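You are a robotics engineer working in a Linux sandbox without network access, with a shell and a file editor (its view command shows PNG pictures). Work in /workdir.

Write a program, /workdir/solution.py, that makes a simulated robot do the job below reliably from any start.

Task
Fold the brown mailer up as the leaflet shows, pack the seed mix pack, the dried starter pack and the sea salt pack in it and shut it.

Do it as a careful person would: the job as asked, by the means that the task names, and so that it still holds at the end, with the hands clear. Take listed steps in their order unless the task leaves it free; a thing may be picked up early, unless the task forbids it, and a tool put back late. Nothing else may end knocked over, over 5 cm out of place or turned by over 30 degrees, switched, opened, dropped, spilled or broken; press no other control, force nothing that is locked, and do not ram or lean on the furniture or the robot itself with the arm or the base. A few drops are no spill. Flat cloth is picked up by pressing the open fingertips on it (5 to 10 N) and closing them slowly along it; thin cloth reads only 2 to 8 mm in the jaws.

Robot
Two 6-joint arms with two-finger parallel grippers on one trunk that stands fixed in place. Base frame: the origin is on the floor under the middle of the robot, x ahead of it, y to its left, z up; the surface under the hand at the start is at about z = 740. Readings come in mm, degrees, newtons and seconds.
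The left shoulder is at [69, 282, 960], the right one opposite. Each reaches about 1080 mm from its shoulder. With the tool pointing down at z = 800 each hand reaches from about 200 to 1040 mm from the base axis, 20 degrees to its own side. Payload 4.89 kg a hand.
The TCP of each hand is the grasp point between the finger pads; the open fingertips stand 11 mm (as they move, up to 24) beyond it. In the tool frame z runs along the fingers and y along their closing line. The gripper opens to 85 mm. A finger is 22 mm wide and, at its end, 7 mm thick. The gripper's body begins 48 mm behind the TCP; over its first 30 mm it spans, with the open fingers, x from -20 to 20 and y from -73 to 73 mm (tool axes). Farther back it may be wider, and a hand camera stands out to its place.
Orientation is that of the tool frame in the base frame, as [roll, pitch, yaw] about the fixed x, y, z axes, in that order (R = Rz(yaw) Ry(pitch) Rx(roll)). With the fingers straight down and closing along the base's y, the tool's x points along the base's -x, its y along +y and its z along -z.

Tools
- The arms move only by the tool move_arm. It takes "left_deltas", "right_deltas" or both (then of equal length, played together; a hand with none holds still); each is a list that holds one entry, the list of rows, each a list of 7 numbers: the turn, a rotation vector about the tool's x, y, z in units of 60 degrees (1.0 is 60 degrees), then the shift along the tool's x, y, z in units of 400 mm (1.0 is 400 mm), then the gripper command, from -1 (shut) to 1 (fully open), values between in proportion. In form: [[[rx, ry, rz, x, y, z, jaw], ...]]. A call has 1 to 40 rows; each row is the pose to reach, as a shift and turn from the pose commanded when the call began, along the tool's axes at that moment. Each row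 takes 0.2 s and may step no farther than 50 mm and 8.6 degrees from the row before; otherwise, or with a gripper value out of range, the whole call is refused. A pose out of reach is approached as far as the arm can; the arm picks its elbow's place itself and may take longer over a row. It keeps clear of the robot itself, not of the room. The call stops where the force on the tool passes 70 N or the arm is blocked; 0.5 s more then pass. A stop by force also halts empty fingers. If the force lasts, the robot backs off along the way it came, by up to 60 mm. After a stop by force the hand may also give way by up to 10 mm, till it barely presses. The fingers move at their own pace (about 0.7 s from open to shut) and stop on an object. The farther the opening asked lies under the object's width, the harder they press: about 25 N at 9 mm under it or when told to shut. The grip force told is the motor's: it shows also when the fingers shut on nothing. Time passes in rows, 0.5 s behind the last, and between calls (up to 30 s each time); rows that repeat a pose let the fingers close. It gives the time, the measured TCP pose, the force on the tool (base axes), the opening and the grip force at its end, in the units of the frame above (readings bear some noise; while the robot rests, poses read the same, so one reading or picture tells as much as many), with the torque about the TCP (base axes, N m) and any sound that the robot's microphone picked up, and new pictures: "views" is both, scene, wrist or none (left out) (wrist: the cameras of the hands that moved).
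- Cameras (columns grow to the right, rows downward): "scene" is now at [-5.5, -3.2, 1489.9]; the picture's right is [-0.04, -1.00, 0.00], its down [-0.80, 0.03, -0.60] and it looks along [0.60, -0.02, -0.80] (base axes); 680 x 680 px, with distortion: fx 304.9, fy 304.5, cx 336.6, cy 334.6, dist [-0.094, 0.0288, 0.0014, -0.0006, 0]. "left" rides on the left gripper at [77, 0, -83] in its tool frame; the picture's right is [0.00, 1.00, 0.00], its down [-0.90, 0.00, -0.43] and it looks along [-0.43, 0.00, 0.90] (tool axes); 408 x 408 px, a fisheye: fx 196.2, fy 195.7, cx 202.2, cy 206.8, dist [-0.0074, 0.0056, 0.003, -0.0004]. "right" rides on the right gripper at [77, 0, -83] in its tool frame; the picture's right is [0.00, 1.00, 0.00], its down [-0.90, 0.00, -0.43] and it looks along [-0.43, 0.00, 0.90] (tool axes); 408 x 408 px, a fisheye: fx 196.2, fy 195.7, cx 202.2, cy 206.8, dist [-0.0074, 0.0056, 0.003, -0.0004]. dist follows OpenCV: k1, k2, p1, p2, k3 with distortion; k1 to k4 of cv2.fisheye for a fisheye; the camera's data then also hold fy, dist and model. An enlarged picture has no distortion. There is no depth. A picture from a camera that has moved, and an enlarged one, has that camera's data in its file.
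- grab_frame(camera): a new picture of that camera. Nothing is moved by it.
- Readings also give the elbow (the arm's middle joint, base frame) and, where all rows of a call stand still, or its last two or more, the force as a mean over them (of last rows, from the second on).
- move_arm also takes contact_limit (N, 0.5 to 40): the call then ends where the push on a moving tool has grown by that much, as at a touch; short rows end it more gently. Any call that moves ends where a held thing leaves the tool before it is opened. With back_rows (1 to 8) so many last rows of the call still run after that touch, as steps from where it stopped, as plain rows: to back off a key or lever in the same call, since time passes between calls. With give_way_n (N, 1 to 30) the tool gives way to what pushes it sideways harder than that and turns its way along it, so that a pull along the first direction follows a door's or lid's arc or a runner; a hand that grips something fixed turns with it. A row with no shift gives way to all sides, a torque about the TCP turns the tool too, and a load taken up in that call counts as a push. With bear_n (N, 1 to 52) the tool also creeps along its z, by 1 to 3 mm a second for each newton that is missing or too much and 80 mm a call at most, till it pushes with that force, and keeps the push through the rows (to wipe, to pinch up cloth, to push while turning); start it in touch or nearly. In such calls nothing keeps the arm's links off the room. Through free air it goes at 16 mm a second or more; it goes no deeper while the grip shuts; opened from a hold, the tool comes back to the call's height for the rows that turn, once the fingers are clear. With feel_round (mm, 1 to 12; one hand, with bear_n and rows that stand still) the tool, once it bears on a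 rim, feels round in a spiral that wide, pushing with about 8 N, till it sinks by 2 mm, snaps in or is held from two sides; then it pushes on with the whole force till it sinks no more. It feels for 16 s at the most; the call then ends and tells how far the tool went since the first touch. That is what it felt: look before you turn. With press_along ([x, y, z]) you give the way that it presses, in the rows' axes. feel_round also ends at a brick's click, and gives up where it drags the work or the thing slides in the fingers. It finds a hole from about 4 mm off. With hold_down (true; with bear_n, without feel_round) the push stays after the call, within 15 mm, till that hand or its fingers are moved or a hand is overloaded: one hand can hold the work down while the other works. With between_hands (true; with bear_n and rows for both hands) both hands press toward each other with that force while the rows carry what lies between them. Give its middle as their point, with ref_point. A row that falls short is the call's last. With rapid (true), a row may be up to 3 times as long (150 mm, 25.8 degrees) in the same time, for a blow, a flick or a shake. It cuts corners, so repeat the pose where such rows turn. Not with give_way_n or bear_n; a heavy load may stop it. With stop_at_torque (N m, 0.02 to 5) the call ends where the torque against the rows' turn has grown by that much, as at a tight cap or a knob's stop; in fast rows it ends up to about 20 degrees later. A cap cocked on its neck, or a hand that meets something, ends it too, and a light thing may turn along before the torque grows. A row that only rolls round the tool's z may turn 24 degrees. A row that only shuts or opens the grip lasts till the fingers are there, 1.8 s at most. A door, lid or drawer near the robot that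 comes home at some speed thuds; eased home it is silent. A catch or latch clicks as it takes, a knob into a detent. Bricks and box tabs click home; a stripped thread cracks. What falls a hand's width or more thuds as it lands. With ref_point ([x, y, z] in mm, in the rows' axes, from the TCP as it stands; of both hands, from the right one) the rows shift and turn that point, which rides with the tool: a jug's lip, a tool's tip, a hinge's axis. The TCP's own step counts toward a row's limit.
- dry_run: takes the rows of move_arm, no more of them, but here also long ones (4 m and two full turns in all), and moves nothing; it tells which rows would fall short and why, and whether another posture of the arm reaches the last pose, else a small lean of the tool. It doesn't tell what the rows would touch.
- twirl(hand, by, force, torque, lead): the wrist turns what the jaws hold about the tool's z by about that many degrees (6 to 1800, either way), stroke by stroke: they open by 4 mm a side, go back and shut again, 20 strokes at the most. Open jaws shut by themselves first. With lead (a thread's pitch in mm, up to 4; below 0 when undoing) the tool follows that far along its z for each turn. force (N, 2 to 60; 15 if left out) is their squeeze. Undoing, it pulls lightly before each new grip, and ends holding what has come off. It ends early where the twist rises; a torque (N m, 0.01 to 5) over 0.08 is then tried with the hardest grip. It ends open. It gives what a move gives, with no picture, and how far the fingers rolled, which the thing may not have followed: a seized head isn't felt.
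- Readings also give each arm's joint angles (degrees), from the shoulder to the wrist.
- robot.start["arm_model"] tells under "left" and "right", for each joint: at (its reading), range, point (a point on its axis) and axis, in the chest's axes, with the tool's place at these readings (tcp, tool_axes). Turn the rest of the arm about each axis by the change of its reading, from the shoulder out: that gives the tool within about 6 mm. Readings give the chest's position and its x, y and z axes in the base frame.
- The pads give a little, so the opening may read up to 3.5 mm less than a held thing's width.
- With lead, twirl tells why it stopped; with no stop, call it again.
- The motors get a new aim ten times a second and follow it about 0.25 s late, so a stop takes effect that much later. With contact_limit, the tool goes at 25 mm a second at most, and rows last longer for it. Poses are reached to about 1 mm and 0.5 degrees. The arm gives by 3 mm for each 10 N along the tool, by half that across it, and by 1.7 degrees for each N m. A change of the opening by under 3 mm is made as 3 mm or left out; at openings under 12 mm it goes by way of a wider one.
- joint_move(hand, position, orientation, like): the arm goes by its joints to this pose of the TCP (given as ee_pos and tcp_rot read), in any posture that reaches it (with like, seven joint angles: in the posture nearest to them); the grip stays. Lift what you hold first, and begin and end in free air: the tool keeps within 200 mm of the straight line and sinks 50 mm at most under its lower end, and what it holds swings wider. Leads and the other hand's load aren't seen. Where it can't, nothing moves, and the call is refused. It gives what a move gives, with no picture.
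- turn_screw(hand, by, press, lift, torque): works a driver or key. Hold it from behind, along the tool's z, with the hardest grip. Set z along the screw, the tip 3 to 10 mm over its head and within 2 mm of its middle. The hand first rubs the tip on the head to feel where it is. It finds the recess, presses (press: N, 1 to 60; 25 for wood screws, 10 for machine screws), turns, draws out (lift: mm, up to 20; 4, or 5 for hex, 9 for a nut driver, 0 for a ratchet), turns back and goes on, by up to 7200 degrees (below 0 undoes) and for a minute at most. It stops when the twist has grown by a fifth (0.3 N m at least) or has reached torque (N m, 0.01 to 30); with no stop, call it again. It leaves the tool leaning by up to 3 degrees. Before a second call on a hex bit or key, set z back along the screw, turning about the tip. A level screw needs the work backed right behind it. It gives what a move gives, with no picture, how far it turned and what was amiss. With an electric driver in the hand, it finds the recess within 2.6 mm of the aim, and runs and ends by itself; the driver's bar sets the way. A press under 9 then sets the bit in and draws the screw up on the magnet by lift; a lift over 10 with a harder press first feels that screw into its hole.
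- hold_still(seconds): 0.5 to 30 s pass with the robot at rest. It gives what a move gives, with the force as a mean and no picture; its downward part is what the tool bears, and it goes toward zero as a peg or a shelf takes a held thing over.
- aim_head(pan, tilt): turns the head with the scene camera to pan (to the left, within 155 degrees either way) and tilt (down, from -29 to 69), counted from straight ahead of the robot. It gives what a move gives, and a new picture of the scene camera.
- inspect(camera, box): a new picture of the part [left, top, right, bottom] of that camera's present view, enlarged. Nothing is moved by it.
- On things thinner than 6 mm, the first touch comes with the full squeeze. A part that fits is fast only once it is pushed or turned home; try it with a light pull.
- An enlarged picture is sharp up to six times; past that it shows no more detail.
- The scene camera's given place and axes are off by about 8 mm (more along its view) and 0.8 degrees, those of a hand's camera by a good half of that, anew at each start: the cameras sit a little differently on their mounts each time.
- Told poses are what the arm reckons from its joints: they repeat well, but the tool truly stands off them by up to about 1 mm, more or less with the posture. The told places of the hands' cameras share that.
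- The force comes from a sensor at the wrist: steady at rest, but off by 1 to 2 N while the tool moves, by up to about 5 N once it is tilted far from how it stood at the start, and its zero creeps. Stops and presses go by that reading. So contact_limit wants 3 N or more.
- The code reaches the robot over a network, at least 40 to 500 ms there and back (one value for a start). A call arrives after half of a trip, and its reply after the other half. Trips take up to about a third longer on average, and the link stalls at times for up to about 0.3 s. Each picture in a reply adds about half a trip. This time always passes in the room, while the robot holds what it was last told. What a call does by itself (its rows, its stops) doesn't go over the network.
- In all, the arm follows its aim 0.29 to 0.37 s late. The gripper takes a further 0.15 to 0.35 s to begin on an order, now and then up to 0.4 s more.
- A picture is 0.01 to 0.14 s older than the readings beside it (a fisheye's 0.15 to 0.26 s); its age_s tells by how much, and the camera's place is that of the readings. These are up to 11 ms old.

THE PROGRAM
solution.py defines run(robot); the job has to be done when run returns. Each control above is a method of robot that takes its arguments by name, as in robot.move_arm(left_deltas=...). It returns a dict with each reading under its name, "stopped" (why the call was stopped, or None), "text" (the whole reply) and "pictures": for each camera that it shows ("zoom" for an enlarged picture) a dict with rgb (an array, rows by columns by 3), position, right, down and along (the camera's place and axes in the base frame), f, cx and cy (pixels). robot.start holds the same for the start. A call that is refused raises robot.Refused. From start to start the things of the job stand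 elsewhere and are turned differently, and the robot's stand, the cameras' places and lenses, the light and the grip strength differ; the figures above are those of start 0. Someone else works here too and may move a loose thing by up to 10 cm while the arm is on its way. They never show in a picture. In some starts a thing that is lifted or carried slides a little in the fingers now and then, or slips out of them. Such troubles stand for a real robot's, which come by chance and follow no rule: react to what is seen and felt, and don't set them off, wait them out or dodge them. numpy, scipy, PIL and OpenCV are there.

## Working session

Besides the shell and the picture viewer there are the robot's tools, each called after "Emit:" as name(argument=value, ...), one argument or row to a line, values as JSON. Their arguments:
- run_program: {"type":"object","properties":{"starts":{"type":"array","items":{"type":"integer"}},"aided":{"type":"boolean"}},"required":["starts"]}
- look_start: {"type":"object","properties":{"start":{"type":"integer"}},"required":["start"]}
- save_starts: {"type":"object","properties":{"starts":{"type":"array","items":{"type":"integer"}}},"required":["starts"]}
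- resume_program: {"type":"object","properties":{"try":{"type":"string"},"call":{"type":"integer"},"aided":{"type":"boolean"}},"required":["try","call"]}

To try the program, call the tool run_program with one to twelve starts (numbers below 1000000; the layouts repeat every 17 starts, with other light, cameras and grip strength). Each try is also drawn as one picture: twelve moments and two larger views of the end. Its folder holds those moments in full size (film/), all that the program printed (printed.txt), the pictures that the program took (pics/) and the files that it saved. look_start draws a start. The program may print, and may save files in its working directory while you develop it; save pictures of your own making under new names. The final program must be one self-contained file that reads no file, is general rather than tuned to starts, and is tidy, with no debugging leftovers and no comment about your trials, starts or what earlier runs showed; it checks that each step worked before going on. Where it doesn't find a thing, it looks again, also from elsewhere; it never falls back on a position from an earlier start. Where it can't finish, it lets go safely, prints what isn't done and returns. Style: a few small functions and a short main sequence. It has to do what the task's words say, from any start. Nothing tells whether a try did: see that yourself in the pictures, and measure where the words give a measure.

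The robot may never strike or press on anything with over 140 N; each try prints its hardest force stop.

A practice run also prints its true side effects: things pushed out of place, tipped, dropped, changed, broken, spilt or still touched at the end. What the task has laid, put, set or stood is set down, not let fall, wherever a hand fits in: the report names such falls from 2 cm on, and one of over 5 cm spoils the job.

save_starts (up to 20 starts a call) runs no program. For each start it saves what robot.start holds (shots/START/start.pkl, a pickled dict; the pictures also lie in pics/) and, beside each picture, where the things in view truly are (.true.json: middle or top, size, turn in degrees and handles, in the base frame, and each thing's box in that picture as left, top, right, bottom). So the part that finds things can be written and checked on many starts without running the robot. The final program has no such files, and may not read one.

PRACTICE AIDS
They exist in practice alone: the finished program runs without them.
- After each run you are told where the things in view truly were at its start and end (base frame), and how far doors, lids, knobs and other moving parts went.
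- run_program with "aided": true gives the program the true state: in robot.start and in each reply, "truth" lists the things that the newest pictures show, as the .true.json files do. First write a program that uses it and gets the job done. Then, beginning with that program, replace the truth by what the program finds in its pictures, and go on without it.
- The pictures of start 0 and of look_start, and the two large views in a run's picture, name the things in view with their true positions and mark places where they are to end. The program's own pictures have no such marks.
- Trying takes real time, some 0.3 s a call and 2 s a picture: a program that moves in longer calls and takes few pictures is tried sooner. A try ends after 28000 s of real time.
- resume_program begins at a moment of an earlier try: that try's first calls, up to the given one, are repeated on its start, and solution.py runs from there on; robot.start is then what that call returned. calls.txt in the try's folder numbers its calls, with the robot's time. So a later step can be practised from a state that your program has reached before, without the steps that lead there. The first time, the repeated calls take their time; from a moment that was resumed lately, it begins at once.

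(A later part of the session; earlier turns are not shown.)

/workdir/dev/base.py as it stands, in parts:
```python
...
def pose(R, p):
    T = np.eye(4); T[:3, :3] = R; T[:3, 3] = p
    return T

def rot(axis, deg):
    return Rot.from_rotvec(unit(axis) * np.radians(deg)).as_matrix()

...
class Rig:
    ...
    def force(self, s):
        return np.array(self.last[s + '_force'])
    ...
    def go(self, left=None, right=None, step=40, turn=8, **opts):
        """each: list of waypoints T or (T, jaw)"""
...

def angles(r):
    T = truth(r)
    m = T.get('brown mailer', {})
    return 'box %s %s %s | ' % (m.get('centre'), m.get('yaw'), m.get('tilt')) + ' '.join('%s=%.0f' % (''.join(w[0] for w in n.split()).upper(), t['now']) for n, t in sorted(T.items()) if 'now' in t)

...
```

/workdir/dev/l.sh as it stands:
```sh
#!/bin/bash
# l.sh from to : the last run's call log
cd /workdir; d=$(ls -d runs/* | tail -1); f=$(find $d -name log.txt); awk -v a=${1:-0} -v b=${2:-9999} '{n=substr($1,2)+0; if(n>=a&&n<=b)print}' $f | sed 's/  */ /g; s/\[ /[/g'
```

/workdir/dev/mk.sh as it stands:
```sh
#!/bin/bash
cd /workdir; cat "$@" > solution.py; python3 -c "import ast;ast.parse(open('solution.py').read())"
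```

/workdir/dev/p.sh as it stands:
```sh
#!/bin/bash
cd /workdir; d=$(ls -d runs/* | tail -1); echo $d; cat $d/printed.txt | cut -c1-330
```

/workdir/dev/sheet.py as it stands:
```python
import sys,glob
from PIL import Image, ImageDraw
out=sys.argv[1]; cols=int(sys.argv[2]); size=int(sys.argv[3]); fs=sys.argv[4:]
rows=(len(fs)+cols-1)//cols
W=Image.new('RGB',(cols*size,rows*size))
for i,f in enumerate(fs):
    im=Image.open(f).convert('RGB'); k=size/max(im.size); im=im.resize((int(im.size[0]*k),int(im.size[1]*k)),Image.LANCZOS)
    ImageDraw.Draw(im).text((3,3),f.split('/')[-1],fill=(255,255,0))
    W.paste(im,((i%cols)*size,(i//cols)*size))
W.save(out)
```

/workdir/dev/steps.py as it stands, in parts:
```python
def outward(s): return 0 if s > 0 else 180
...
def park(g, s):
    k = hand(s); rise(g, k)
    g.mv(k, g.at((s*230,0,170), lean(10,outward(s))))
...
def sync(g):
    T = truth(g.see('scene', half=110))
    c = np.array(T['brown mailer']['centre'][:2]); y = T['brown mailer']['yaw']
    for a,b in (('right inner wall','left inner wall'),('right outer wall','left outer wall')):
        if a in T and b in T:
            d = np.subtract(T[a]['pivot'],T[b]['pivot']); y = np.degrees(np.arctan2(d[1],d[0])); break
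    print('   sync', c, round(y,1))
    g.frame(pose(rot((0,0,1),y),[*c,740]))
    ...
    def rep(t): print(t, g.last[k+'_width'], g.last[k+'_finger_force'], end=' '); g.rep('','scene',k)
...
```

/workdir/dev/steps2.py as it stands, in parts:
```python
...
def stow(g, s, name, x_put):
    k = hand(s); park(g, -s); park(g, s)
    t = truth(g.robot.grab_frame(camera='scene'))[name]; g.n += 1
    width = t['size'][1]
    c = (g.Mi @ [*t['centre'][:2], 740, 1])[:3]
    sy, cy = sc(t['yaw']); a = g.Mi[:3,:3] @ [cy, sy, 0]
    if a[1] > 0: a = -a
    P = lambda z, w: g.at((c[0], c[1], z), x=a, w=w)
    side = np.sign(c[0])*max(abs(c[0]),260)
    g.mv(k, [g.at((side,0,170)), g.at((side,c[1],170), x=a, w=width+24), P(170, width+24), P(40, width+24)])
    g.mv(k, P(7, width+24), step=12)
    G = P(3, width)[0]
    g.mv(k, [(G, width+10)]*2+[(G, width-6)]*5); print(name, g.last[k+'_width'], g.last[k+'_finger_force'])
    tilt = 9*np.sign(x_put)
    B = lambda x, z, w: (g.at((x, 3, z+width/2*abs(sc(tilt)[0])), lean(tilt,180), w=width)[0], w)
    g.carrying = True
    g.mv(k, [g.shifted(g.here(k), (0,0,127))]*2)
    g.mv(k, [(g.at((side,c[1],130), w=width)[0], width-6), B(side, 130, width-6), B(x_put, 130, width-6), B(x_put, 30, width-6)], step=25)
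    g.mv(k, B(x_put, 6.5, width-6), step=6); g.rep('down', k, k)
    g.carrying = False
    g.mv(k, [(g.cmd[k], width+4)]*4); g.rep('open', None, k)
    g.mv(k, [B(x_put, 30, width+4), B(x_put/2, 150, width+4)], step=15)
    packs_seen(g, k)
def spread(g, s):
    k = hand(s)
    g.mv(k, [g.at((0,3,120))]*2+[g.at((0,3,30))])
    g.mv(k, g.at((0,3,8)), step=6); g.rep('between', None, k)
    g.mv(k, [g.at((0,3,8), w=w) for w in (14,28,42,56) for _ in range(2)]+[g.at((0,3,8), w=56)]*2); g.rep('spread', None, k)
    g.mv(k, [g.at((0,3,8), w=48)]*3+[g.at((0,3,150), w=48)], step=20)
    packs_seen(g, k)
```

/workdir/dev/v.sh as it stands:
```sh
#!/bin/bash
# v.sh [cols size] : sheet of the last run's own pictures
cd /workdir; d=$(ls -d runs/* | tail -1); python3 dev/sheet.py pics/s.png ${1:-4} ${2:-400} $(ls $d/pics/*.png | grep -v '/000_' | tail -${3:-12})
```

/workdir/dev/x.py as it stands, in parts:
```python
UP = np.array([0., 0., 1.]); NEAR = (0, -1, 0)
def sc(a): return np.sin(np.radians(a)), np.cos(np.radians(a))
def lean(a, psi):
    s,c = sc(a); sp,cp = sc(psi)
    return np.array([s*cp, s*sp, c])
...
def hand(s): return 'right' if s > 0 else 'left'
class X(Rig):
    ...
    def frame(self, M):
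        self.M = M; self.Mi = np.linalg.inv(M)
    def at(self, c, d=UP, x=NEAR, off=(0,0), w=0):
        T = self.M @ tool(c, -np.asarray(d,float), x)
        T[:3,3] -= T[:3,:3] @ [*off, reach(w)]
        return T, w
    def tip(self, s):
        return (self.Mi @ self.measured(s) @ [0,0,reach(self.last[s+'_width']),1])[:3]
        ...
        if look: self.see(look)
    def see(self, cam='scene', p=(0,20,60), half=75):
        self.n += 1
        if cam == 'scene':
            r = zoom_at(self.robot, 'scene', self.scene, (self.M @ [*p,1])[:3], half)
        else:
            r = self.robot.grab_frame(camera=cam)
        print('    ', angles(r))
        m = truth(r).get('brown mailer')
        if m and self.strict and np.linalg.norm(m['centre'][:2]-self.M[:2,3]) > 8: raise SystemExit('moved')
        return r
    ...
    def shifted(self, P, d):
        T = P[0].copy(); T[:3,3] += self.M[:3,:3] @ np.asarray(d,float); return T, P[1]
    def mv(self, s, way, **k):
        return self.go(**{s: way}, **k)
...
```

```bash
cd /workdir && dev/p.sh; tail -1 $(ls -d runs/* | tail -1)/calls.txt
```

```text
runs/034_start12
seed mix pack 54.0 12.6
down c9 L [37.8  3.3 11.2] F[0.3 0.2 0. ]
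     box [491.0, -55.0, 741.0] -88.0 0 | BW=89 FW=89 LFE=90 LIW=92 LOW=90 L=-1 RFE=90 RIW=101 RLW=0 ROW=90 RWT=78
open c11 L [37.4  3.2 12.4] F[0.5 0.4 0.9]
     box [491.0, -55.0, 741.0] -88.0 0 | BW=89 FW=89 LLW=-0 LWT=87 L=-1 RFE=90 RIW=101 RLW=0 ROW=90 RWT=78 TF=-0
      seed mix pack [38.2  3.5 11. ] -177.0 0
      dried starter pack [-335.6   -8.1    8. ] 48.0 0
      sea salt pack [358.5  57.3   8. ] 30.0 0
dried starter pack 54.0 12.6
down c22 L [-38.3   3.1  10.8] F[0.1 0.1 0.4]
     box [491.0, -55.0, 741.0] -88.0 0 | BW=89 FW=89 LFE=90 LIW=92 LOW=90 LWT=87 L=-1 RFE=90 RIW=101 RLW=0 ROW=90
open c24 L [-38.    3.2  12.1] F[ 0.2 -0.   0.9]
     box [491.0, -55.0, 741.0] -88.0 0 | BW=89 FW=89 LFE=90 LIW=92 LLW=-0 LOW=90 LWT=87 L=-1 RLW=0 RWT=78 TF=-0
      seed mix pack [38.2  3.5 11. ] -177.0 0
      dried starter pack [-37.9   3.5  11. ] 3.0 0
      sea salt pack [358.5  57.3   8. ] 30.0 0
between c28 L [ 0.4  3.1 13.7] F[-2.1 -2.9 12.3]
spread c29 L [ 1.4  3.5 13.6] F[ 2.2 -1.2 11.5]
     box [492.0, -63.0, 741.0] -88.0 0 | BW=89 FW=89 LFE=90 LIW=92 LLW=-0 LOW=90 LWT=88 L=-1 RLW=0 RWT=78 TF=-0
moved
247 417.2 s grab_frame
```

```bash
cd /workdir && dev/l.sh 24 40; dev/v.sh 3 408 3
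```

```text
c24 t404.1 l n4 goal [-37.9 3. 11.7] at [-38. 3.2 12.1] w60 F[0.2 -0. 0.9] Q[-0.02, 0.01, 0.04] rot0.3 
c25 t407.0 l n11 goal [-18.9 3. 155.2] at [-18.5 3.5 155.9] w60 F[0.1 -0.4 -1. ] Q[0.07, 0.02, -0.02] rot0.3 
c27 t409.0 l n6 goal [0. 3. 30.] at [0. 2.5 30.3] w0 F[0.5 0.5 0.7] Q[-0.07, 0.07, 0.01] rot0.4 
c28 t410.5 l n4 goal [0. 3. 8.] at [0.4 3.1 13.7] w0 F[-2.1 -2.9 12.3] Q[0.08, -0.01, 0.0] rot0.2 
c29 t414.2 l n10 goal [0. 3. 8.] at [1.4 3.5 13.6] w57 F[2.2 -1.2 11.5] Q[-0.16, -0.14, -0.01] rot0.6 
c30 t417.2 l n11 goal [0. 3. 150.] at [-0.3 2.9 149.9] w48 F[0.3 -0.2 0. ] Q[0.03, 0.06, -0.01] rot0.2 
```

View /workdir/pics/s.png

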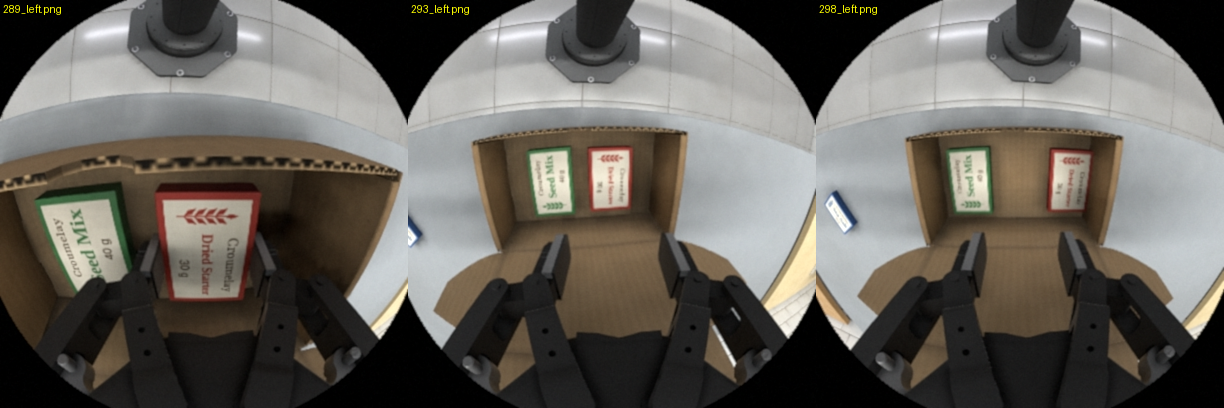

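```bash
cd /workdir && cat > dev/e.py <<'EOF'
def run(robot):
    g = X(robot); g.frame(pose(rot((0,0,1),-90),[398,-330,740]))
    g.jaw = dict(left=0, right=0)
    k = 'right'
    for xdir, w in (((1,0,0),0), ((0,-1,0),0)):
        g.mv(k, [g.at((0,-40,120), x=xdir, w=w), g.at((0,-40,10), x=xdir, w=w)])
        out = []
        for depth in (2,4,6,9,12,16,20,25,30,38,46,55,65):
            g.mv(k, g.at((0,-(40 if depth<22 else 75),-depth), x=xdir, w=w))
            g.mv(k, g.at((0,0,-depth), x=xdir, w=w), contact_limit=6, step=2)
            f = (g.Mi[:3,:3] @ g.force(k)); t = g.tip(k)
            out.append('%d: y%.1f z%.1f F%.0f,%.0f' % (depth, t[1], t[2], f[1], f[2]))
            g.mv(k, g.at((0,-(40 if depth<20 else 75),-depth), x=xdir, w=w))
        print(xdir, w, ' | '.join(out[:7])); print('      ', ' | '.join(out[7:]))
        g.mv(k, g.at((0,-75,120), x=xdir, w=w))
EOF
dev/mk.sh dev/base.py dev/x.py dev/steps.py dev/steps2.py dev/e.py
```

```text
(no output)
```

Emit:
resume_program(
  try="031_start12",
  call=215,
)

```text
start 12: the program crashed; ended at 406 s after 23 calls; force stops 0; side effects: none; picture: runs/035_start12/film.png
truly, at the start (base frame, mm): brown mailer middle [484.0, -55.0, 741.0], turned -88.0 degrees; seed mix pack middle [812.0, 157.0, 748.0], turned 155.0 degrees; brown mailer inside top [488.0, -55.0, 743.0], turned -88.0 degrees; dried starter pack middle [470.0, 280.0, 748.0], turned 48.0 degrees; sea salt pack middle [562.0, -411.0, 748.0], turned 30.0 degrees; brown mailer right back ear middle [587.0, -186.0, 741.0], turned to 0.0 degrees (shut 90.0, open 0.0); brown mailer right inner wall middle [492.0, -276.0, 741.0], turned to 0.0 degrees (shut 90.0, open 0.0); brown mailer right wall top middle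 [490.0, -238.0, 741.0], turned to 0.0 degrees (shut 90.0, open 0.0); brown mailer right lid wing middle [686.0, -172.0, 741.0], turned to 0.0 degrees (shut 90.0, open 0.0); brown mailer right outer wall middle [489.0, -199.0, 741.0], turned to 0.0 degrees (shut 90.0, open 0.0); brown mailer left inner wall middle [477.0, 166.0, 741.0], turned to 0.0 degrees (shut 90.0, open 0.0); brown mailer left back ear middle [578.0, 82.0, 741.0], turned to 0.0 degrees (shut 90.0, open 0.0); brown mailer left wall top middle [479.0, 128.0, 741.0], turned to 0.0 degrees (shut 90.0, open 0.0); brown mailer left outer wall middle [480.0, 89.0, 741.0], turned to 0.0 degrees (shut 90.0, open 0.0); brown mailer left lid wing middle [678.0, 75.0, 741.0], turned to 0.0 degrees (shut 90.0, open 0.0); brown mailer right front ear middle [391.0, -192.0, 741.0], turned to 0.0 degrees (shut 90.0, open 0.0)
truly, at the end (base frame, mm): brown mailer middle [491.0, -55.0, 741.0], turned -88.0 degrees; seed mix pack middle [812.0, 157.0, 748.0], turned 155.0 degrees; brown mailer inside top [495.0, -55.0, 743.0], turned -88.0 degrees; dried starter pack middle [470.0, 280.0, 748.0], turned 48.0 degrees; sea salt pack middle [562.0, -411.0, 748.0], turned 30.0 degrees; brown mailer left lid wing middle [554.0, 71.0, 875.0], turned to -0.5 degrees (shut 90.0, open 0.0); brown mailer left wall top middle [487.0, 50.0, 813.0], turned to 87.3 degrees (shut 90.0, open 0.0); brown mailer left outer wall middle [487.0, 54.0, 777.0], turned to 89.6 degrees (shut 90.0, open 0.0); brown mailer left inner wall middle [487.0, 46.0, 778.0], turned to 92.1 degrees (shut 90.0, open 0.0); brown mailer left front ear middle [452.0, 49.0, 776.0], turned to 89.6 degrees (shut 90.0, open 0.0); brown mailer right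 front ear middle [459.0, -161.0, 776.0], turned to 89.6 degrees (shut 90.0, open 0.0); brown mailer right outer wall middle [495.0, -163.0, 777.0], turned to 89.7 degrees (shut 90.0, open 0.0); brown mailer right inner wall middle [495.0, -156.0, 779.0], turned to 101.2 degrees (shut 90.0, open 0.0); brown mailer tuck flap middle [562.0, -52.0, 969.0], turned to -0.0 degrees (shut 90.0, open 0.0); brown mailer right wall top middle [495.0, -160.0, 813.0], turned to 78.0 degrees (shut 90.0, open 0.0); brown mailer lid middle [558.0, -52.0, 875.0], turned to -1.1 degrees (shut 90.0, open 0.0)
truly, parts that move: brown mailer right back ear turns from 90 (shut) to 0 (open) degrees: 0 at the start, 0 to 89.6 on the way, 89.6 at the end; brown mailer right inner wall turns from 90 (shut) to 0 (open) degrees: 0 at the start, 0 to 101.2 on the way, 101.2 at the end; brown mailer right wall top turns from 90 (shut) to 0 (open) degrees: 0 at the start, 0 to 78 on the way, 78 at the end; brown mailer right lid wing turns from 90 (shut) to 0 (open) degrees: 0 at the start, 0 to 0 on the way, 0 at the end; brown mailer right outer wall turns from 90 (shut) to 0 (open) degrees: 0 at the start, 0 to 89.7 on the way, 89.7 at the end; brown mailer left inner wall turns from 90 (shut) to 0 (open) degrees: 0 at the start, 0 to 92.1 on the way, 92.1 at the end; brown mailer left back ear turns from 90 (shut) to 0 (open) degrees: 0 at the start, 0 to 0 on the way, 0 at the end; brown mailer left wall top turns from 90 (shut) to 0 (open) degrees: 0 at the start, 0 to 87.3 on the way, 87.3 at the end
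   !! c23 right hand out of reach, approached as far as the arm can: row 1 (row 1: the arm would meet the robot's body; short by 5.0 mm and 0.0 degrees)
reach
```

```bash
cd /workdir && sed -i 's/\[398,-330,740\]/[398,-240,740]/; s/else 75/else 62/g; s/-75,120/-62,120/' dev/e.py && dev/mk.sh dev/base.py dev/x.py dev/steps.py dev/steps2.py dev/e.py
```

```text
(no output)
```

Emit:
resume_program(
  try="031_start12",
  call=215,
)

```text
start 12: the program ran to its end; ended at 548 s after 82 calls; force stops 0; side effects: none; picture: runs/036_start12/film.png
truly, at the start (base frame, mm): brown mailer middle [484.0, -55.0, 741.0], turned -88.0 degrees; seed mix pack middle [812.0, 157.0, 748.0], turned 155.0 degrees; brown mailer inside top [488.0, -55.0, 743.0], turned -88.0 degrees; dried starter pack middle [470.0, 280.0, 748.0], turned 48.0 degrees; sea salt pack middle [562.0, -411.0, 748.0], turned 30.0 degrees; brown mailer right back ear middle [587.0, -186.0, 741.0], turned to 0.0 degrees (shut 90.0, open 0.0); brown mailer right inner wall middle [492.0, -276.0, 741.0], turned to 0.0 degrees (shut 90.0, open 0.0); brown mailer right wall top middle [490.0, -238.0, 741.0], turned to 0.0 degrees (shut 90.0, open 0.0); brown mailer right lid wing middle [686.0, -172.0, 741.0], turned to 0.0 degrees (shut 90.0, open 0.0); brown mailer right outer wall middle [489.0, -199.0, 741.0], turned to 0.0 degrees (shut 90.0, open 0.0); brown mailer left inner wall middle [477.0, 166.0, 741.0], turned to 0.0 degrees (shut 90.0, open 0.0); brown mailer left back ear middle [578.0, 82.0, 741.0], turned to 0.0 degrees (shut 90.0, open 0.0); brown mailer left wall top middle [479.0, 128.0, 741.0], turned to 0.0 degrees (shut 90.0, open 0.0); brown mailer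 left outer wall middle [480.0, 89.0, 741.0], turned to 0.0 degrees (shut 90.0, open 0.0); brown mailer left lid wing middle [678.0, 75.0, 741.0], turned to 0.0 degrees (shut 90.0, open 0.0); brown mailer right front ear middle [391.0, -192.0, 741.0], turned to 0.0 degrees (shut 90.0, open 0.0)
truly, at the end (base frame, mm): brown mailer middle [491.0, -55.0, 741.0], turned -88.0 degrees; seed mix pack middle [812.0, 157.0, 748.0], turned 155.0 degrees; brown mailer inside top [495.0, -55.0, 743.0], turned -88.0 degrees; dried starter pack middle [470.0, 280.0, 748.0], turned 48.0 degrees; sea salt pack middle [562.0, -411.0, 748.0], turned 30.0 degrees; brown mailer left lid wing middle [554.0, 71.0, 875.0], turned to -0.5 degrees (shut 90.0, open 0.0); brown mailer left wall top middle [487.0, 50.0, 813.0], turned to 87.3 degrees (shut 90.0, open 0.0); brown mailer right front ear middle [459.0, -161.0, 776.0], turned to 89.6 degrees (shut 90.0, open 0.0); brown mailer right wall top middle [495.0, -160.0, 813.0], turned to 78.0 degrees (shut 90.0, open 0.0); brown mailer left outer wall middle [487.0, 54.0, 777.0], turned to 89.6 degrees (shut 90.0, open 0.0); brown mailer left inner wall middle [487.0, 46.0, 778.0], turned to 92.1 degrees (shut 90.0, open 0.0); brown mailer left front ear middle [452.0, 49.0, 776.0], turned to 89.6 degrees (shut 90.0, open 0.0); brown mailer right outer wall middle [495.0, -163.0, 777.0], turned to 89.7 degrees (shut 90.0, open 0.0); brown mailer right inner wall middle [495.0, -156.0, 779.0], turned to 101.2 degrees (shut 90.0, open 0.0); brown mailer front wall middle [427.0, -57.0, 777.0], turned to 89.1 degrees (shut 90.0, open 0.0); brown mailer right lid wing middle [563.0, -176.0, 875.0], turned to 0.0 degrees (shut 90.0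, open 0.0)
truly, parts that move: brown mailer right back ear turns from 90 (shut) to 0 (open) degrees: 0 at the start, 0 to 89.6 on the way, 89.6 at the end; brown mailer right inner wall turns from 90 (shut) to 0 (open) degrees: 0 at the start, 0 to 101.2 on the way, 101.2 at the end; brown mailer right wall top turns from 90 (shut) to 0 (open) degrees: 0 at the start, 0 to 78 on the way, 78 at the end; brown mailer right lid wing turns from 90 (shut) to 0 (open) degrees: 0 at the start, 0 to 0 on the way, 0 at the end; brown mailer right outer wall turns from 90 (shut) to 0 (open) degrees: 0 at the start, 0 to 89.7 on the way, 89.7 at the end; brown mailer left inner wall turns from 90 (shut) to 0 (open) degrees: 0 at the start, 0 to 92.1 on the way, 92.1 at the end; brown mailer left back ear turns from 90 (shut) to 0 (open) degrees: 0 at the start, 0 to 0 on the way, 0 at the end; brown mailer left wall top turns from 90 (shut) to 0 (open) degrees: 0 at the start, 0 to 87.3 on the way, 87.3 at the end
(1, 0, 0) 0 2: y-3.3 z-2.0 F-0,0 | 4: y-3.2 z-4.0 F-1,1 | 6: y-8.2 z-6.1 F-0,0 | 9: y-9.0 z-8.4 F-1,0 | 12: y-9.7 z-13.0 F-1,-0 | 16: y-9.8 z-15.8 F-1,-0 | 20: y-9.8 z-20.3 F-1,0
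       25: y-10.0 z-24.3 F-1,-0 | 30: y-9.9 z-30.6 F-1,0 | 38: y-11.2 z-37.7 F-0,0 | 46: y-26.3 z-45.6 F-0,-0 | 55: y-34.2 z-54.8 F-0,0 | 65: y-43.1 z-65.1 F-0,0
(0, -1, 0) 0 2: y-8.2 z-2.8 F-1,0 | 4: y-8.2 z-3.6 F-1,1 | 6: y-8.1 z-6.0 F-1,1 | 9: y-8.3 z-9.1 F-1,1 | 12: y-8.2 z-12.2 F-1,0 | 16: y-8.6 z-15.5 F-1,0 | 20: y-8.2 z-20.5 F-1,0
       25: y-8.4 z-24.9 F-2,1 | 30: y-8.2 z-30.3 F-1,1 | 38: y-8.1 z-37.8 F-1,0 | 46: y-11.1 z-45.9 F-0,0 | 55: y-12.7 z-55.1 F-0,0 | 65: y-14.4 z-64.8 F-0,0
```

```bash
cd /workdir
python3 - <<'EOF'
s=open('dev/steps2.py').read()
s=s[:s.index('def spread')]
s=s.replace("g.mv(k, P(7, width+24), step=12)\n    G = P(3, width)[0]","g.mv(k, P(9, width+24), step=12)\n    G = P(5 if x_put else 7, width)[0]")
s=s.replace("tilt = 9*","tilt = 16*").replace("B(x_put, 6.5, width-6)","B(x_put, 8.3 if x_put else 20.5, width-6)")
s=s.replace("B(x_put, 130, width-6), B(x_put, 30, width-6)]","B(x_put*.6, 130, width-6), B(x_put*.9, 30, width-6)]").replace("[B(x_put, 30, width+4), B(x_put/2, 150, width+4)]","[B(x_put*.9, 32, width+4), B(x_put/2, 150, width+4)]")
open('dev/steps2.py','w').write(s)
EOF
cat > dev/e.py <<'EOF'
def run(robot):
    g = X(robot); g.frame(pose(rot((0,0,1),-87.8),[491,-55,740])); g.scene = robot.grab_frame(camera='scene')['pictures']['scene']
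    g.jaw = dict(left=0, right=0)
    stow(g, -1, 'seed mix pack', 58)
    stow(g, -1, 'dried starter pack', -58)
    stow(g, 1, 'sea salt pack', 0)
    park(g, 1); sync(g)
EOF
dev/mk.sh dev/base.py dev/x.py dev/steps.py dev/steps2.py dev/e.py
```

```text
(no output)
```

Emit:
resume_program(
  try="031_start12",
  call=215,
  aided=true,
)

```text
start 12: the program ran to its end; ended at 434 s after 43 calls; force stops 0; side effects: none; picture: runs/037_start12/film.png
truly, at the start (base frame, mm): brown mailer middle [484.0, -55.0, 741.0], turned -88.0 degrees; seed mix pack middle [812.0, 157.0, 748.0], turned 155.0 degrees; brown mailer inside top [488.0, -55.0, 743.0], turned -88.0 degrees; dried starter pack middle [470.0, 280.0, 748.0], turned 48.0 degrees; sea salt pack middle [562.0, -411.0, 748.0], turned 30.0 degrees; brown mailer right back ear middle [587.0, -186.0, 741.0], turned to 0.0 degrees (shut 90.0, open 0.0); brown mailer right inner wall middle [492.0, -276.0, 741.0], turned to 0.0 degrees (shut 90.0, open 0.0); brown mailer right wall top middle [490.0, -238.0, 741.0], turned to 0.0 degrees (shut 90.0, open 0.0); brown mailer right lid wing middle [686.0, -172.0, 741.0], turned to 0.0 degrees (shut 90.0, open 0.0); brown mailer right outer wall middle [489.0, -199.0, 741.0], turned to 0.0 degrees (shut 90.0, open 0.0); brown mailer left inner wall middle [477.0, 166.0, 741.0], turned to 0.0 degrees (shut 90.0, open 0.0); brown mailer left back ear middle [578.0, 82.0, 741.0], turned to 0.0 degrees (shut 90.0, open 0.0); brown mailer left wall top middle [479.0, 128.0, 741.0], turned to 0.0 degrees (shut 90.0, open 0.0); brown mailer left outer wall middle [480.0, 89.0, 741.0], turned to 0.0 degrees (shut 90.0, open 0.0);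 brown mailer left lid wing middle [678.0, 75.0, 741.0], turned to 0.0 degrees (shut 90.0, open 0.0); brown mailer right front ear middle [391.0, -192.0, 741.0], turned to 0.0 degrees (shut 90.0, open 0.0)
truly, at the end (base frame, mm): brown mailer middle [491.0, -55.0, 741.0], turned -88.0 degrees; seed mix pack middle [497.0, -115.0, 751.0], turned -178.0 degrees; brown mailer inside top [495.0, -55.0, 743.0], turned -88.0 degrees; dried starter pack middle [492.0, 4.0, 751.0], turned 2.0 degrees; sea salt pack middle [495.0, -55.0, 751.0], turned 2.0 degrees; brown mailer left lid wing middle [554.0, 71.0, 875.0], turned to -0.5 degrees (shut 90.0, open 0.0); brown mailer right lid wing middle [563.0, -176.0, 875.0], turned to 0.0 degrees (shut 90.0, open 0.0); brown mailer left wall top middle [487.0, 50.0, 813.0], turned to 87.3 degrees (shut 90.0, open 0.0); brown mailer right wall top middle [495.0, -160.0, 813.0], turned to 78.0 degrees (shut 90.0, open 0.0); brown mailer left outer wall middle [487.0, 54.0, 777.0], turned to 89.6 degrees (shut 90.0, open 0.0); brown mailer right outer wall middle [495.0, -163.0, 777.0], turned to 89.7 degrees (shut 90.0, open 0.0); brown mailer right inner wall middle [495.0, -156.0, 779.0], turned to 101.2 degrees (shut 90.0, open 0.0); brown mailer left inner wall middle [487.0, 46.0, 778.0], turned to 92.1 degrees (shut 90.0, open 0.0); brown mailer left front ear middle [452.0, 49.0, 776.0], turned to 89.6 degrees (shut 90.0, open 0.0); brown mailer right front ear middle [459.0, -161.0, 776.0], turned to 89.6 degrees (shut 90.0, open 0.0); brown mailer tuck flap middle [561.0, -52.0, 969.0], turned to -0.0 degrees (shut 90.0, open 0.0)
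truly, parts that move: brown mailer right back ear turns from 90 (shut) to 0 (open) degrees: 0 at the start, 0 to 89.6 on the way, 89.6 at the end; brown mailer right inner wall turns from 90 (shut) to 0 (open) degrees: 0 at the start, 0 to 101.2 on the way, 101.2 at the end; brown mailer right wall top turns from 90 (shut) to 0 (open) degrees: 0 at the start, 0 to 78 on the way, 78 at the end; brown mailer right lid wing turns from 90 (shut) to 0 (open) degrees: 0 at the start, 0 to 0 on the way, 0 at the end; brown mailer right outer wall turns from 90 (shut) to 0 (open) degrees: 0 at the start, 0 to 89.7 on the way, 89.7 at the end; brown mailer left inner wall turns from 90 (shut) to 0 (open) degrees: 0 at the start, 0 to 92.1 on the way, 92.1 at the end; brown mailer left back ear turns from 90 (shut) to 0 (open) degrees: 0 at the start, 0 to 0 on the way, 0 at the end; brown mailer left wall top turns from 90 (shut) to 0 (open) degrees: 0 at the start, 0 to 87.3 on the way, 87.3 at the end
seed mix pack 54.0 12.7
down c9 L [57.7  2.9 15.9] F[0.9 0.7 0.2]
     box [491.0, -55.0, 741.0] -88.0 0 | BW=89 FW=89 LFE=90 LIW=92 LOW=90 L=-1 RFE=90 RIW=101 RLW=0 ROW=90 RWT=78
open c11 L [57.3  3.  17.1] F[0.6 0.6 0.8]
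     box [491.0, -55.0, 741.0] -88.0 0 | BW=89 FW=89 LLW=-0 LWT=87 L=-1 RFE=90 RIW=101 RLW=0 ROW=90 RWT=78 TF=-0
      seed mix pack [59.2  3.7 11. ] -178.0 0
      dried starter pack [-335.6   -8.1    8. ] 48.0 0
      sea salt pack [358.5  57.3   8. ] 30.0 0
dried starter pack 54.4 12.7
down c22 L [-58.1   2.8  16.1] F[0.1 0.6 1.7]
     box [491.0, -55.0, 741.0] -88.0 0 | BW=89 FW=89 LFE=90 LIW=92 LLW=-0 LOW=90 LWT=87 L=-1 RIW=101 RLW=0 ROW=90
open c24 L [-57.7   2.7  17.2] F[0.3 0.4 1.2]
     box [491.0, -55.0, 741.0] -88.0 0 | BW=89 FW=89 LFE=90 LIW=92 LLW=-0 LOW=90 LWT=87 L=-1 RLW=0 RWT=78 TF=-0
      seed mix pack [59.2  3.7 11. ] -178.0 0
      dried starter pack [-58.9   3.3  11. ] 2.0 0
      sea salt pack [358.5  57.3   8. ] 30.0 0
sea salt pack 49.6 12.8
down c35 R [ 0.2  3.4 19.3] F[ 0.7 -0.  -0.4]
     box [491.0, -55.0, 741.0] -88.0 0 | BW=89 FW=89 LFE=90 LIW=92 LOW=90 LWT=87 L=-1 RFE=90 RIW=101 ROW=90 RWT=78
open c37 R [ 0.2  3.4 20.1] F[0.8 0.2 0.3]
     box [491.0, -55.0, 741.0] -88.0 0 | BW=89 FW=89 LIW=92 LLW=-0 LWT=87 L=-1 RIW=101 RLW=0 ROW=90 RWT=78 TF=-0
      seed mix pack [60.2  3.7 11. ] -178.0 0
      dried starter pack [-58.9   3.3  11. ] 2.0 0
      sea salt pack [ 0.2  4.  11. ] 2.0 0
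     box [491.0, -55.0, 741.0] -88.0 0 | LFE=90 LIW=92 LLW=-0 LOW=90 LWT=87 RFE=90 RIW=101 RLW=0 ROW=90 RWT=78 TF=-0
   sync [491. -55.] -87.8
```

```bash
cd /workdir && cat >> dev/steps2.py <<'EOF'
def lid_point(x, u, n, tilt):
    s, c = sc(tilt)
    return np.array([x, 65.5 - u*s - n*c, 72.4 + u*c - n*s])
def flap_point(x, r, bend, tilt, lift=1.4):
    s, c = sc(bend)
    return lid_point(x, 124.6 + r*c + lift*s, r*s - lift*c, tilt)
def crease_flap(g):
    L = lambda z, w: g.at((-128-(z-150)*0.36, 67, z), lean(20,180), (-1,0,0), w=w)
    g.mv('left', [g.at((-230,30,230), lean(20,180), w=50), L(230,50), L(150,50)])
    g.mv('left', [L(150,20)]*2+[L(150,0)]*5); g.rep('pinch %.1f' % g.last['left_width'], 'scene', 'left')
    F = lambda a, r=45, back=0: g.at(flap_point(-45, r, a, -1, 1.4+back), lean(20,0), off=(11 if a < 90 else 11-(a-90)*2.2, -6))
    g.mv('right', [g.at((150,20,300), lean(20,0)), g.shifted(F(0,45,15),(15,0,55)), F(0,45,15)])
    g.mv('right', [F(a) for a in range(0,51,10)], step=10); g.rep('half','scene')
    g.mv('right', [F(a) for a in range(60,101,10)], step=10); g.rep('flap','scene')
    g.mv('right', [F(a) for a in range(90,29,-10)]+[g.shifted(F(30),(20,0,60))], step=12); g.rep('free','scene')
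    g.mv('left', [L(150,30)]*4+[L(215,30)]); g.rep('open','scene','left')
    g.mv('right', g.at((230,0,290), lean(20,0)))
def paddle(g, s, w, tilt=0, out=0):
    psi = np.interp(w, (20,80), (20,0))
    d = lean(50, psi if s > 0 else 180-psi)
    sw, cw = sc(w)
    return g.at(lid_point(s*(97+60*cw+1.4*sw+out), 86, 60*sw-1.4*cw, tilt), d, np.cross(d, UP)*s, (4, s*6.1))
def fold_wings(g):
    both = lambda way, **o: g.go(left=[paddle(g,-1,*a) for a in way], right=[paddle(g,1,*a) for a in way], **o)
    both([(0,0,70), (0,0,15)]); both([(0,0,0)]*2, step=4); g.rep('touch','scene')
    both([(w,) for w in (5,12,20,30)], step=8); g.rep('30','scene')
    both([(w,) for w in (40,50,60,70,80,90,97)], step=10); g.rep('97','scene')
    both([(97,t) for t in range(5,31,5)], step=10); g.rep('lid30','scene')
    both([(97,t) for t in range(35,51,5)], step=10); g.rep('lid50','scene')
    both([(97,50,12), (97,50,40)], step=6); g.rep('free','scene')
EOF
cat > dev/e.py <<'EOF'
def run(robot):
    g = X(robot); g.frame(pose(rot((0,0,1),-87.8),[491,-55,740])); g.scene = robot.grab_frame(camera='scene')['pictures']['scene']
    g.jaw = dict(left=0, right=0)
    crease_flap(g)
    fold_wings(g)
EOF
python3 - <<'EOF'
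s=open('/workdir/dev/x.py').read()
s=s.replace("def see(self, cam='scene', p=(0,20,60), half=75)","def see(self, cam='scene', p=(0,20,100), half=70)")
open('/workdir/dev/x.py','w').write(s)
s=open('/workdir/dev/base.py').read()
s=s.replace("if 'now' in t)","if 'now' in t and not any(w in n for w in HIDE))").replace("def angles(r):","HIDE = []\ndef angles(r):")
open('/workdir/dev/base.py','w').write(s)
EOF
sed -i "s/^    crease_flap(g)/    HIDE.extend(['ear','left inner','right inner','outer','top'])\n    crease_flap(g)/" dev/e.py
dev/mk.sh dev/base.py dev/x.py dev/steps.py dev/steps2.py dev/e.py; tail -1 runs/037*/calls.txt
```

```text
258 433.9 s inspect
```

Emit:
resume_program(
  try="037_start12",
  call=258,
  aided=true,
)

```text
start 12: the program crashed; ended at 463 s after 19 calls; force stops 0; side effects: kit box right dust is still touched; seed mix pack was let fall 5 cm into its place; picture: runs/038_start12/film.png
truly, at the start (base frame, mm): brown mailer middle [484.0, -55.0, 741.0], turned -88.0 degrees; seed mix pack middle [812.0, 157.0, 748.0], turned 155.0 degrees; brown mailer inside top [488.0, -55.0, 743.0], turned -88.0 degrees; dried starter pack middle [470.0, 280.0, 748.0], turned 48.0 degrees; sea salt pack middle [562.0, -411.0, 748.0], turned 30.0 degrees; brown mailer right back ear middle [587.0, -186.0, 741.0], turned to 0.0 degrees (shut 90.0, open 0.0); brown mailer right inner wall middle [492.0, -276.0, 741.0], turned to 0.0 degrees (shut 90.0, open 0.0); brown mailer right wall top middle [490.0, -238.0, 741.0], turned to 0.0 degrees (shut 90.0, open 0.0); brown mailer right lid wing middle [686.0, -172.0, 741.0], turned to 0.0 degrees (shut 90.0, open 0.0); brown mailer right outer wall middle [489.0, -199.0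, 741.0], turned to 0.0 degrees (shut 90.0, open 0.0); brown mailer left inner wall middle [477.0, 166.0, 741.0], turned to 0.0 degrees (shut 90.0, open 0.0); brown mailer left back ear middle [578.0, 82.0, 741.0], turned to 0.0 degrees (shut 90.0, open 0.0); brown mailer left wall top middle [479.0, 128.0, 741.0], turned to 0.0 degrees (shut 90.0, open 0.0); brown mailer left outer wall middle [480.0, 89.0, 741.0], turned to 0.0 degrees (shut 90.0, open 0.0); brown mailer left lid wing middle [678.0, 75.0, 741.0], turned to 0.0 degrees (shut 90.0, open 0.0); brown mailer right front ear middle [391.0, -192.0, 741.0], turned to 0.0 degrees (shut 90.0, open 0.0)
truly, at the end (base frame, mm): brown mailer middle [478.0, -59.0, 741.0], turned -95.0 degrees; seed mix pack middle [812.0, 156.0, 748.0], turned 160.0 degrees; brown mailer inside top [482.0, -59.0, 743.0], turned -95.0 degrees; dried starter pack middle [486.0, 0.0, 751.0], turned -4.0 degrees; sea salt pack middle [480.0, -61.0, 751.0], turned -5.0 degrees; brown mailer right lid wing middle [527.0, -187.0, 875.0], turned to 1.7 degrees (shut 90.0, open 0.0); brown mailer left lid wing middle [548.0, 59.0, 875.0], turned to 1.5 degrees (shut 90.0, open 0.0); brown mailer left wall top middle [487.0, 46.0, 813.0], turned to 87.3 degrees (shut 90.0, open 0.0); brown mailer right wall top middle [469.0, -164.0, 813.0], turned to 78.0 degrees (shut 90.0, open 0.0); brown mailer right back ear middle [504.0, -167.0, 776.0], turned to 89.6 degrees (shut 90.0, open 0.0); brown mailer left outer wall middle [487.0, 49.0, 777.0], turned to 89.6 degrees (shut 90.0, open 0.0); brown mailer left inner wall middle [486.0, 42.0, 778.0], turned to 92.1 degrees (shut 90.0, open 0.0); brown mailer right outer wall middle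 [468.0, -167.0, 777.0], turned to 89.7 degrees (shut 90.0, open 0.0); brown mailer lid middle [539.0, -64.0, 875.0], turned to 1.8 degrees (shut 90.0, open 0.0); brown mailer right inner wall middle [469.0, -160.0, 779.0], turned to 101.3 degrees (shut 90.0, open 0.0); brown mailer left front ear middle [451.0, 49.0, 776.0], turned to 89.6 degrees (shut 90.0, open 0.0)
truly, parts that move: brown mailer right back ear turns from 90 (shut) to 0 (open) degrees: 0 at the start, 0 to 89.6 on the way, 89.6 at the end; brown mailer right inner wall turns from 90 (shut) to 0 (open) degrees: 0 at the start, 0 to 101.3 on the way, 101.3 at the end; brown mailer right wall top turns from 90 (shut) to 0 (open) degrees: 0 at the start, 0 to 78 on the way, 78 at the end; brown mailer right lid wing turns from 90 (shut) to 0 (open) degrees: 0 at the start, 0 to 1.7 on the way, 1.7 at the end; brown mailer right outer wall turns from 90 (shut) to 0 (open) degrees: 0 at the start, 0 to 89.7 on the way, 89.7 at the end; brown mailer left inner wall turns from 90 (shut) to 0 (open) degrees: 0 at the start, 0 to 92.1 on the way, 92.1 at the end; brown mailer left back ear turns from 90 (shut) to 0 (open) degrees: 0 at the start, 0 to 0 on the way, 0 at the end; brown mailer left wall top turns from 90 (shut) to 0 (open) degrees: 0 at the start, 0 to 87.3 on the way, 87.3 at the end
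pinch 3.0 c2 L [-128.2   67.   149.7] F[ 1.8  0.4 -0.7]
     box [492.0, -55.0, 741.0] -88.0 0 | BW=89 LLW=0 L=0 RLW=0 TF=-0
half c5 L [-127.9   66.2  149.7] F[ 2.4 -2.7 -0.6] R [-51.6  46.4 231.5] F[-0.5  3.6  5.1]
     box [489.0, -51.0, 742.0] -92.0 0 | BW=90 FW=89 LLW=4 L=2 RLW=0 TF=37
flap c7 L [-128.    66.8  149.7] F[ 2.2 -0.8 -1.4] R [-51.1  12.9 194.7] F[0.2 2.4 4.2]
     box [488.0, -50.0, 741.0] -93.0 0 | BW=90 FW=89 LLW=5 L=1 RLW=0 TF=96
free c9 L [-128.7   67.5  149.7] F[ 0.8  1.6 -0.5] R [-31.8  58.1 298. ] F[ 0.2  0.1 -0.3]
     box [490.0, -51.0, 742.0] -91.0 0 | BW=90 FW=89 LLW=3 L=-0 RLW=0 TF=49
open c11 L [-152.1   66.5  214.6] F[ 1.4  0.5 -1.1]
     box [490.0, -52.0, 741.0] -91.0 0 | BW=90 FW=89 LLW=1 L=-0 RLW=0 TF=49
touch c15 L [-160.4   72.4  154. ] F[0.3 1.3 0.3] R [159.   71.2 153.8] F[ 0.7  0.2 -1.1]
     box [490.0, -52.0, 741.0] -91.0 0 | LLW=1 L=-0 RLW=0
30 c17 L [-153.2   41.8  153.7] F[ 1.9  2.2 -0.3] R [151.6  41.1 153.8] F[ 0.1  0.2 -1. ]
     box [478.0, -59.0, 741.0] -95.0 0 | LLW=2 L=2 RLW=2
moved
```

```bash
cd /workdir && dev/v.sh 4 350 12
```

```text
(no output)
```

View /workdir/pics/s.png

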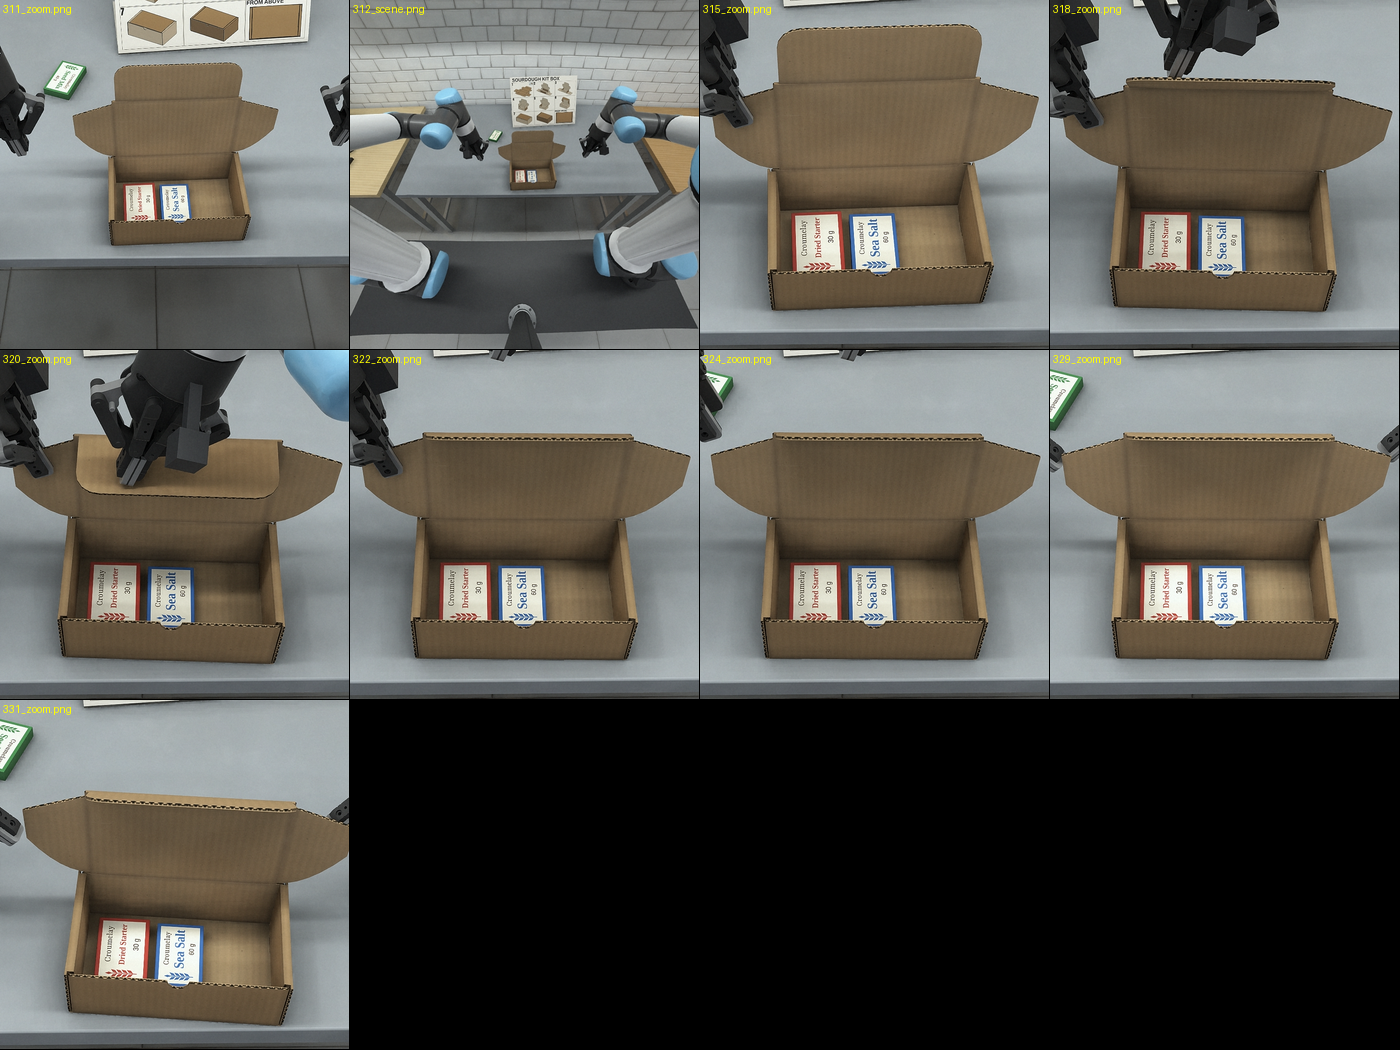

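```bash
cd /workdir && python3 - <<'EOF'
s=open('dev/steps2.py').read()
s=s[:s.index('def crease_flap')]
s+='''def wing_pinch(g, s, w, jaw, back=0):
    sw, cw = sc(w); sa, ca = sc(40)
    out = np.array([s*cw, -sw, 0])
    d = out*sa + UP*ca
    return g.at(np.array([s*97, 66.5, 150]) + 30*out + back*d, d, out, w=jaw)
def take_wing(g, s):
    k = hand(s)
    g.mv(k, [wing_pinch(g,s,0,50,120), wing_pinch(g,s,0,50,60), wing_pinch(g,s,0,50)])
    g.mv(k, [wing_pinch(g,s,0,20)]*2+[wing_pinch(g,s,0,0)]*5); g.rep('pinch %.1f' % g.last[k+'_width'], 'scene', k)
def crease_flap(g):
    F = lambda a, r=50, back=0: g.at(flap_point(-75, r, a, -0.5, 1.4+back), lean(15,0), off=(11 if a < 90 else 11-(a-90)*2.2, -6))
    g.mv('right', [g.at((150,20,300), lean(15,0)), g.shifted(F(0,50,15),(15,0,55)), F(0,50,15)])
    g.mv('right', [F(a) for a in range(0,51,10)], step=10); g.rep('half','scene')
    g.mv('right', [F(a) for a in range(60,101,10)], step=10); g.rep('flap','scene')
    g.mv('right', [F(a) for a in range(90,29,-10)]+[g.shifted(F(30),(20,0,60))], step=12); g.rep('free','scene')
    g.mv('right', g.at((200,66,310), lean(20,0)))
def crease_wings(g):
    both = lambda way, **o: g.go(left=[wing_pinch(g,-1,*a) for a in way], right=[wing_pinch(g,1,*a) for a in way], **o)
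    both([(w,0) for w in range(6,85,6)]); g.rep('creased','scene')
    both([(w,0) for w in range(78,41,-6)]); both([(42,30)]*4+[(42,30,80)]); g.rep('free','scene')
def paddle(g, s, w, tilt=0, out=0):
    sw, cw = sc(w)
    return g.at(lid_point(s*(97+60*cw+1.4*sw+out), 86, 60*sw-1.4*cw, tilt), lean(50, outward(s)), NEAR, (7, s*6.1))
def fold_wings(g):
    both = lambda way, **o: g.go(left=[paddle(g,-1,*a) for a in way], right=[paddle(g,1,*a) for a in way], **o)
    both([(40,0,70), (40,0,12)]); both([(w,) for w in (40,50,60,70)], step=10); g.rep('70','scene')
    both([(w,) for w in (80,90,97)], step=10); g.rep('97','scene')
    both([(97,t) for t in range(5,31,5)], step=10); g.rep('lid30','scene')
    both([(97,t) for t in range(35,51,5)], step=10); g.rep('lid50','scene')
    both([(97,50,12), (97,50,40)], step=6); g.rep('free','scene')
'''
open('dev/steps2.py','w').write(s)
s=open('dev/e.py').read()
s=s.replace("    crease_flap(g)\n","    take_wing(g,-1); crease_flap(g); take_wing(g,1); crease_wings(g)\n")
open('dev/e.py','w').write(s)
EOF
dev/mk.sh dev/base.py dev/x.py dev/steps.py dev/steps2.py dev/e.py
```

```text
(no output)
```

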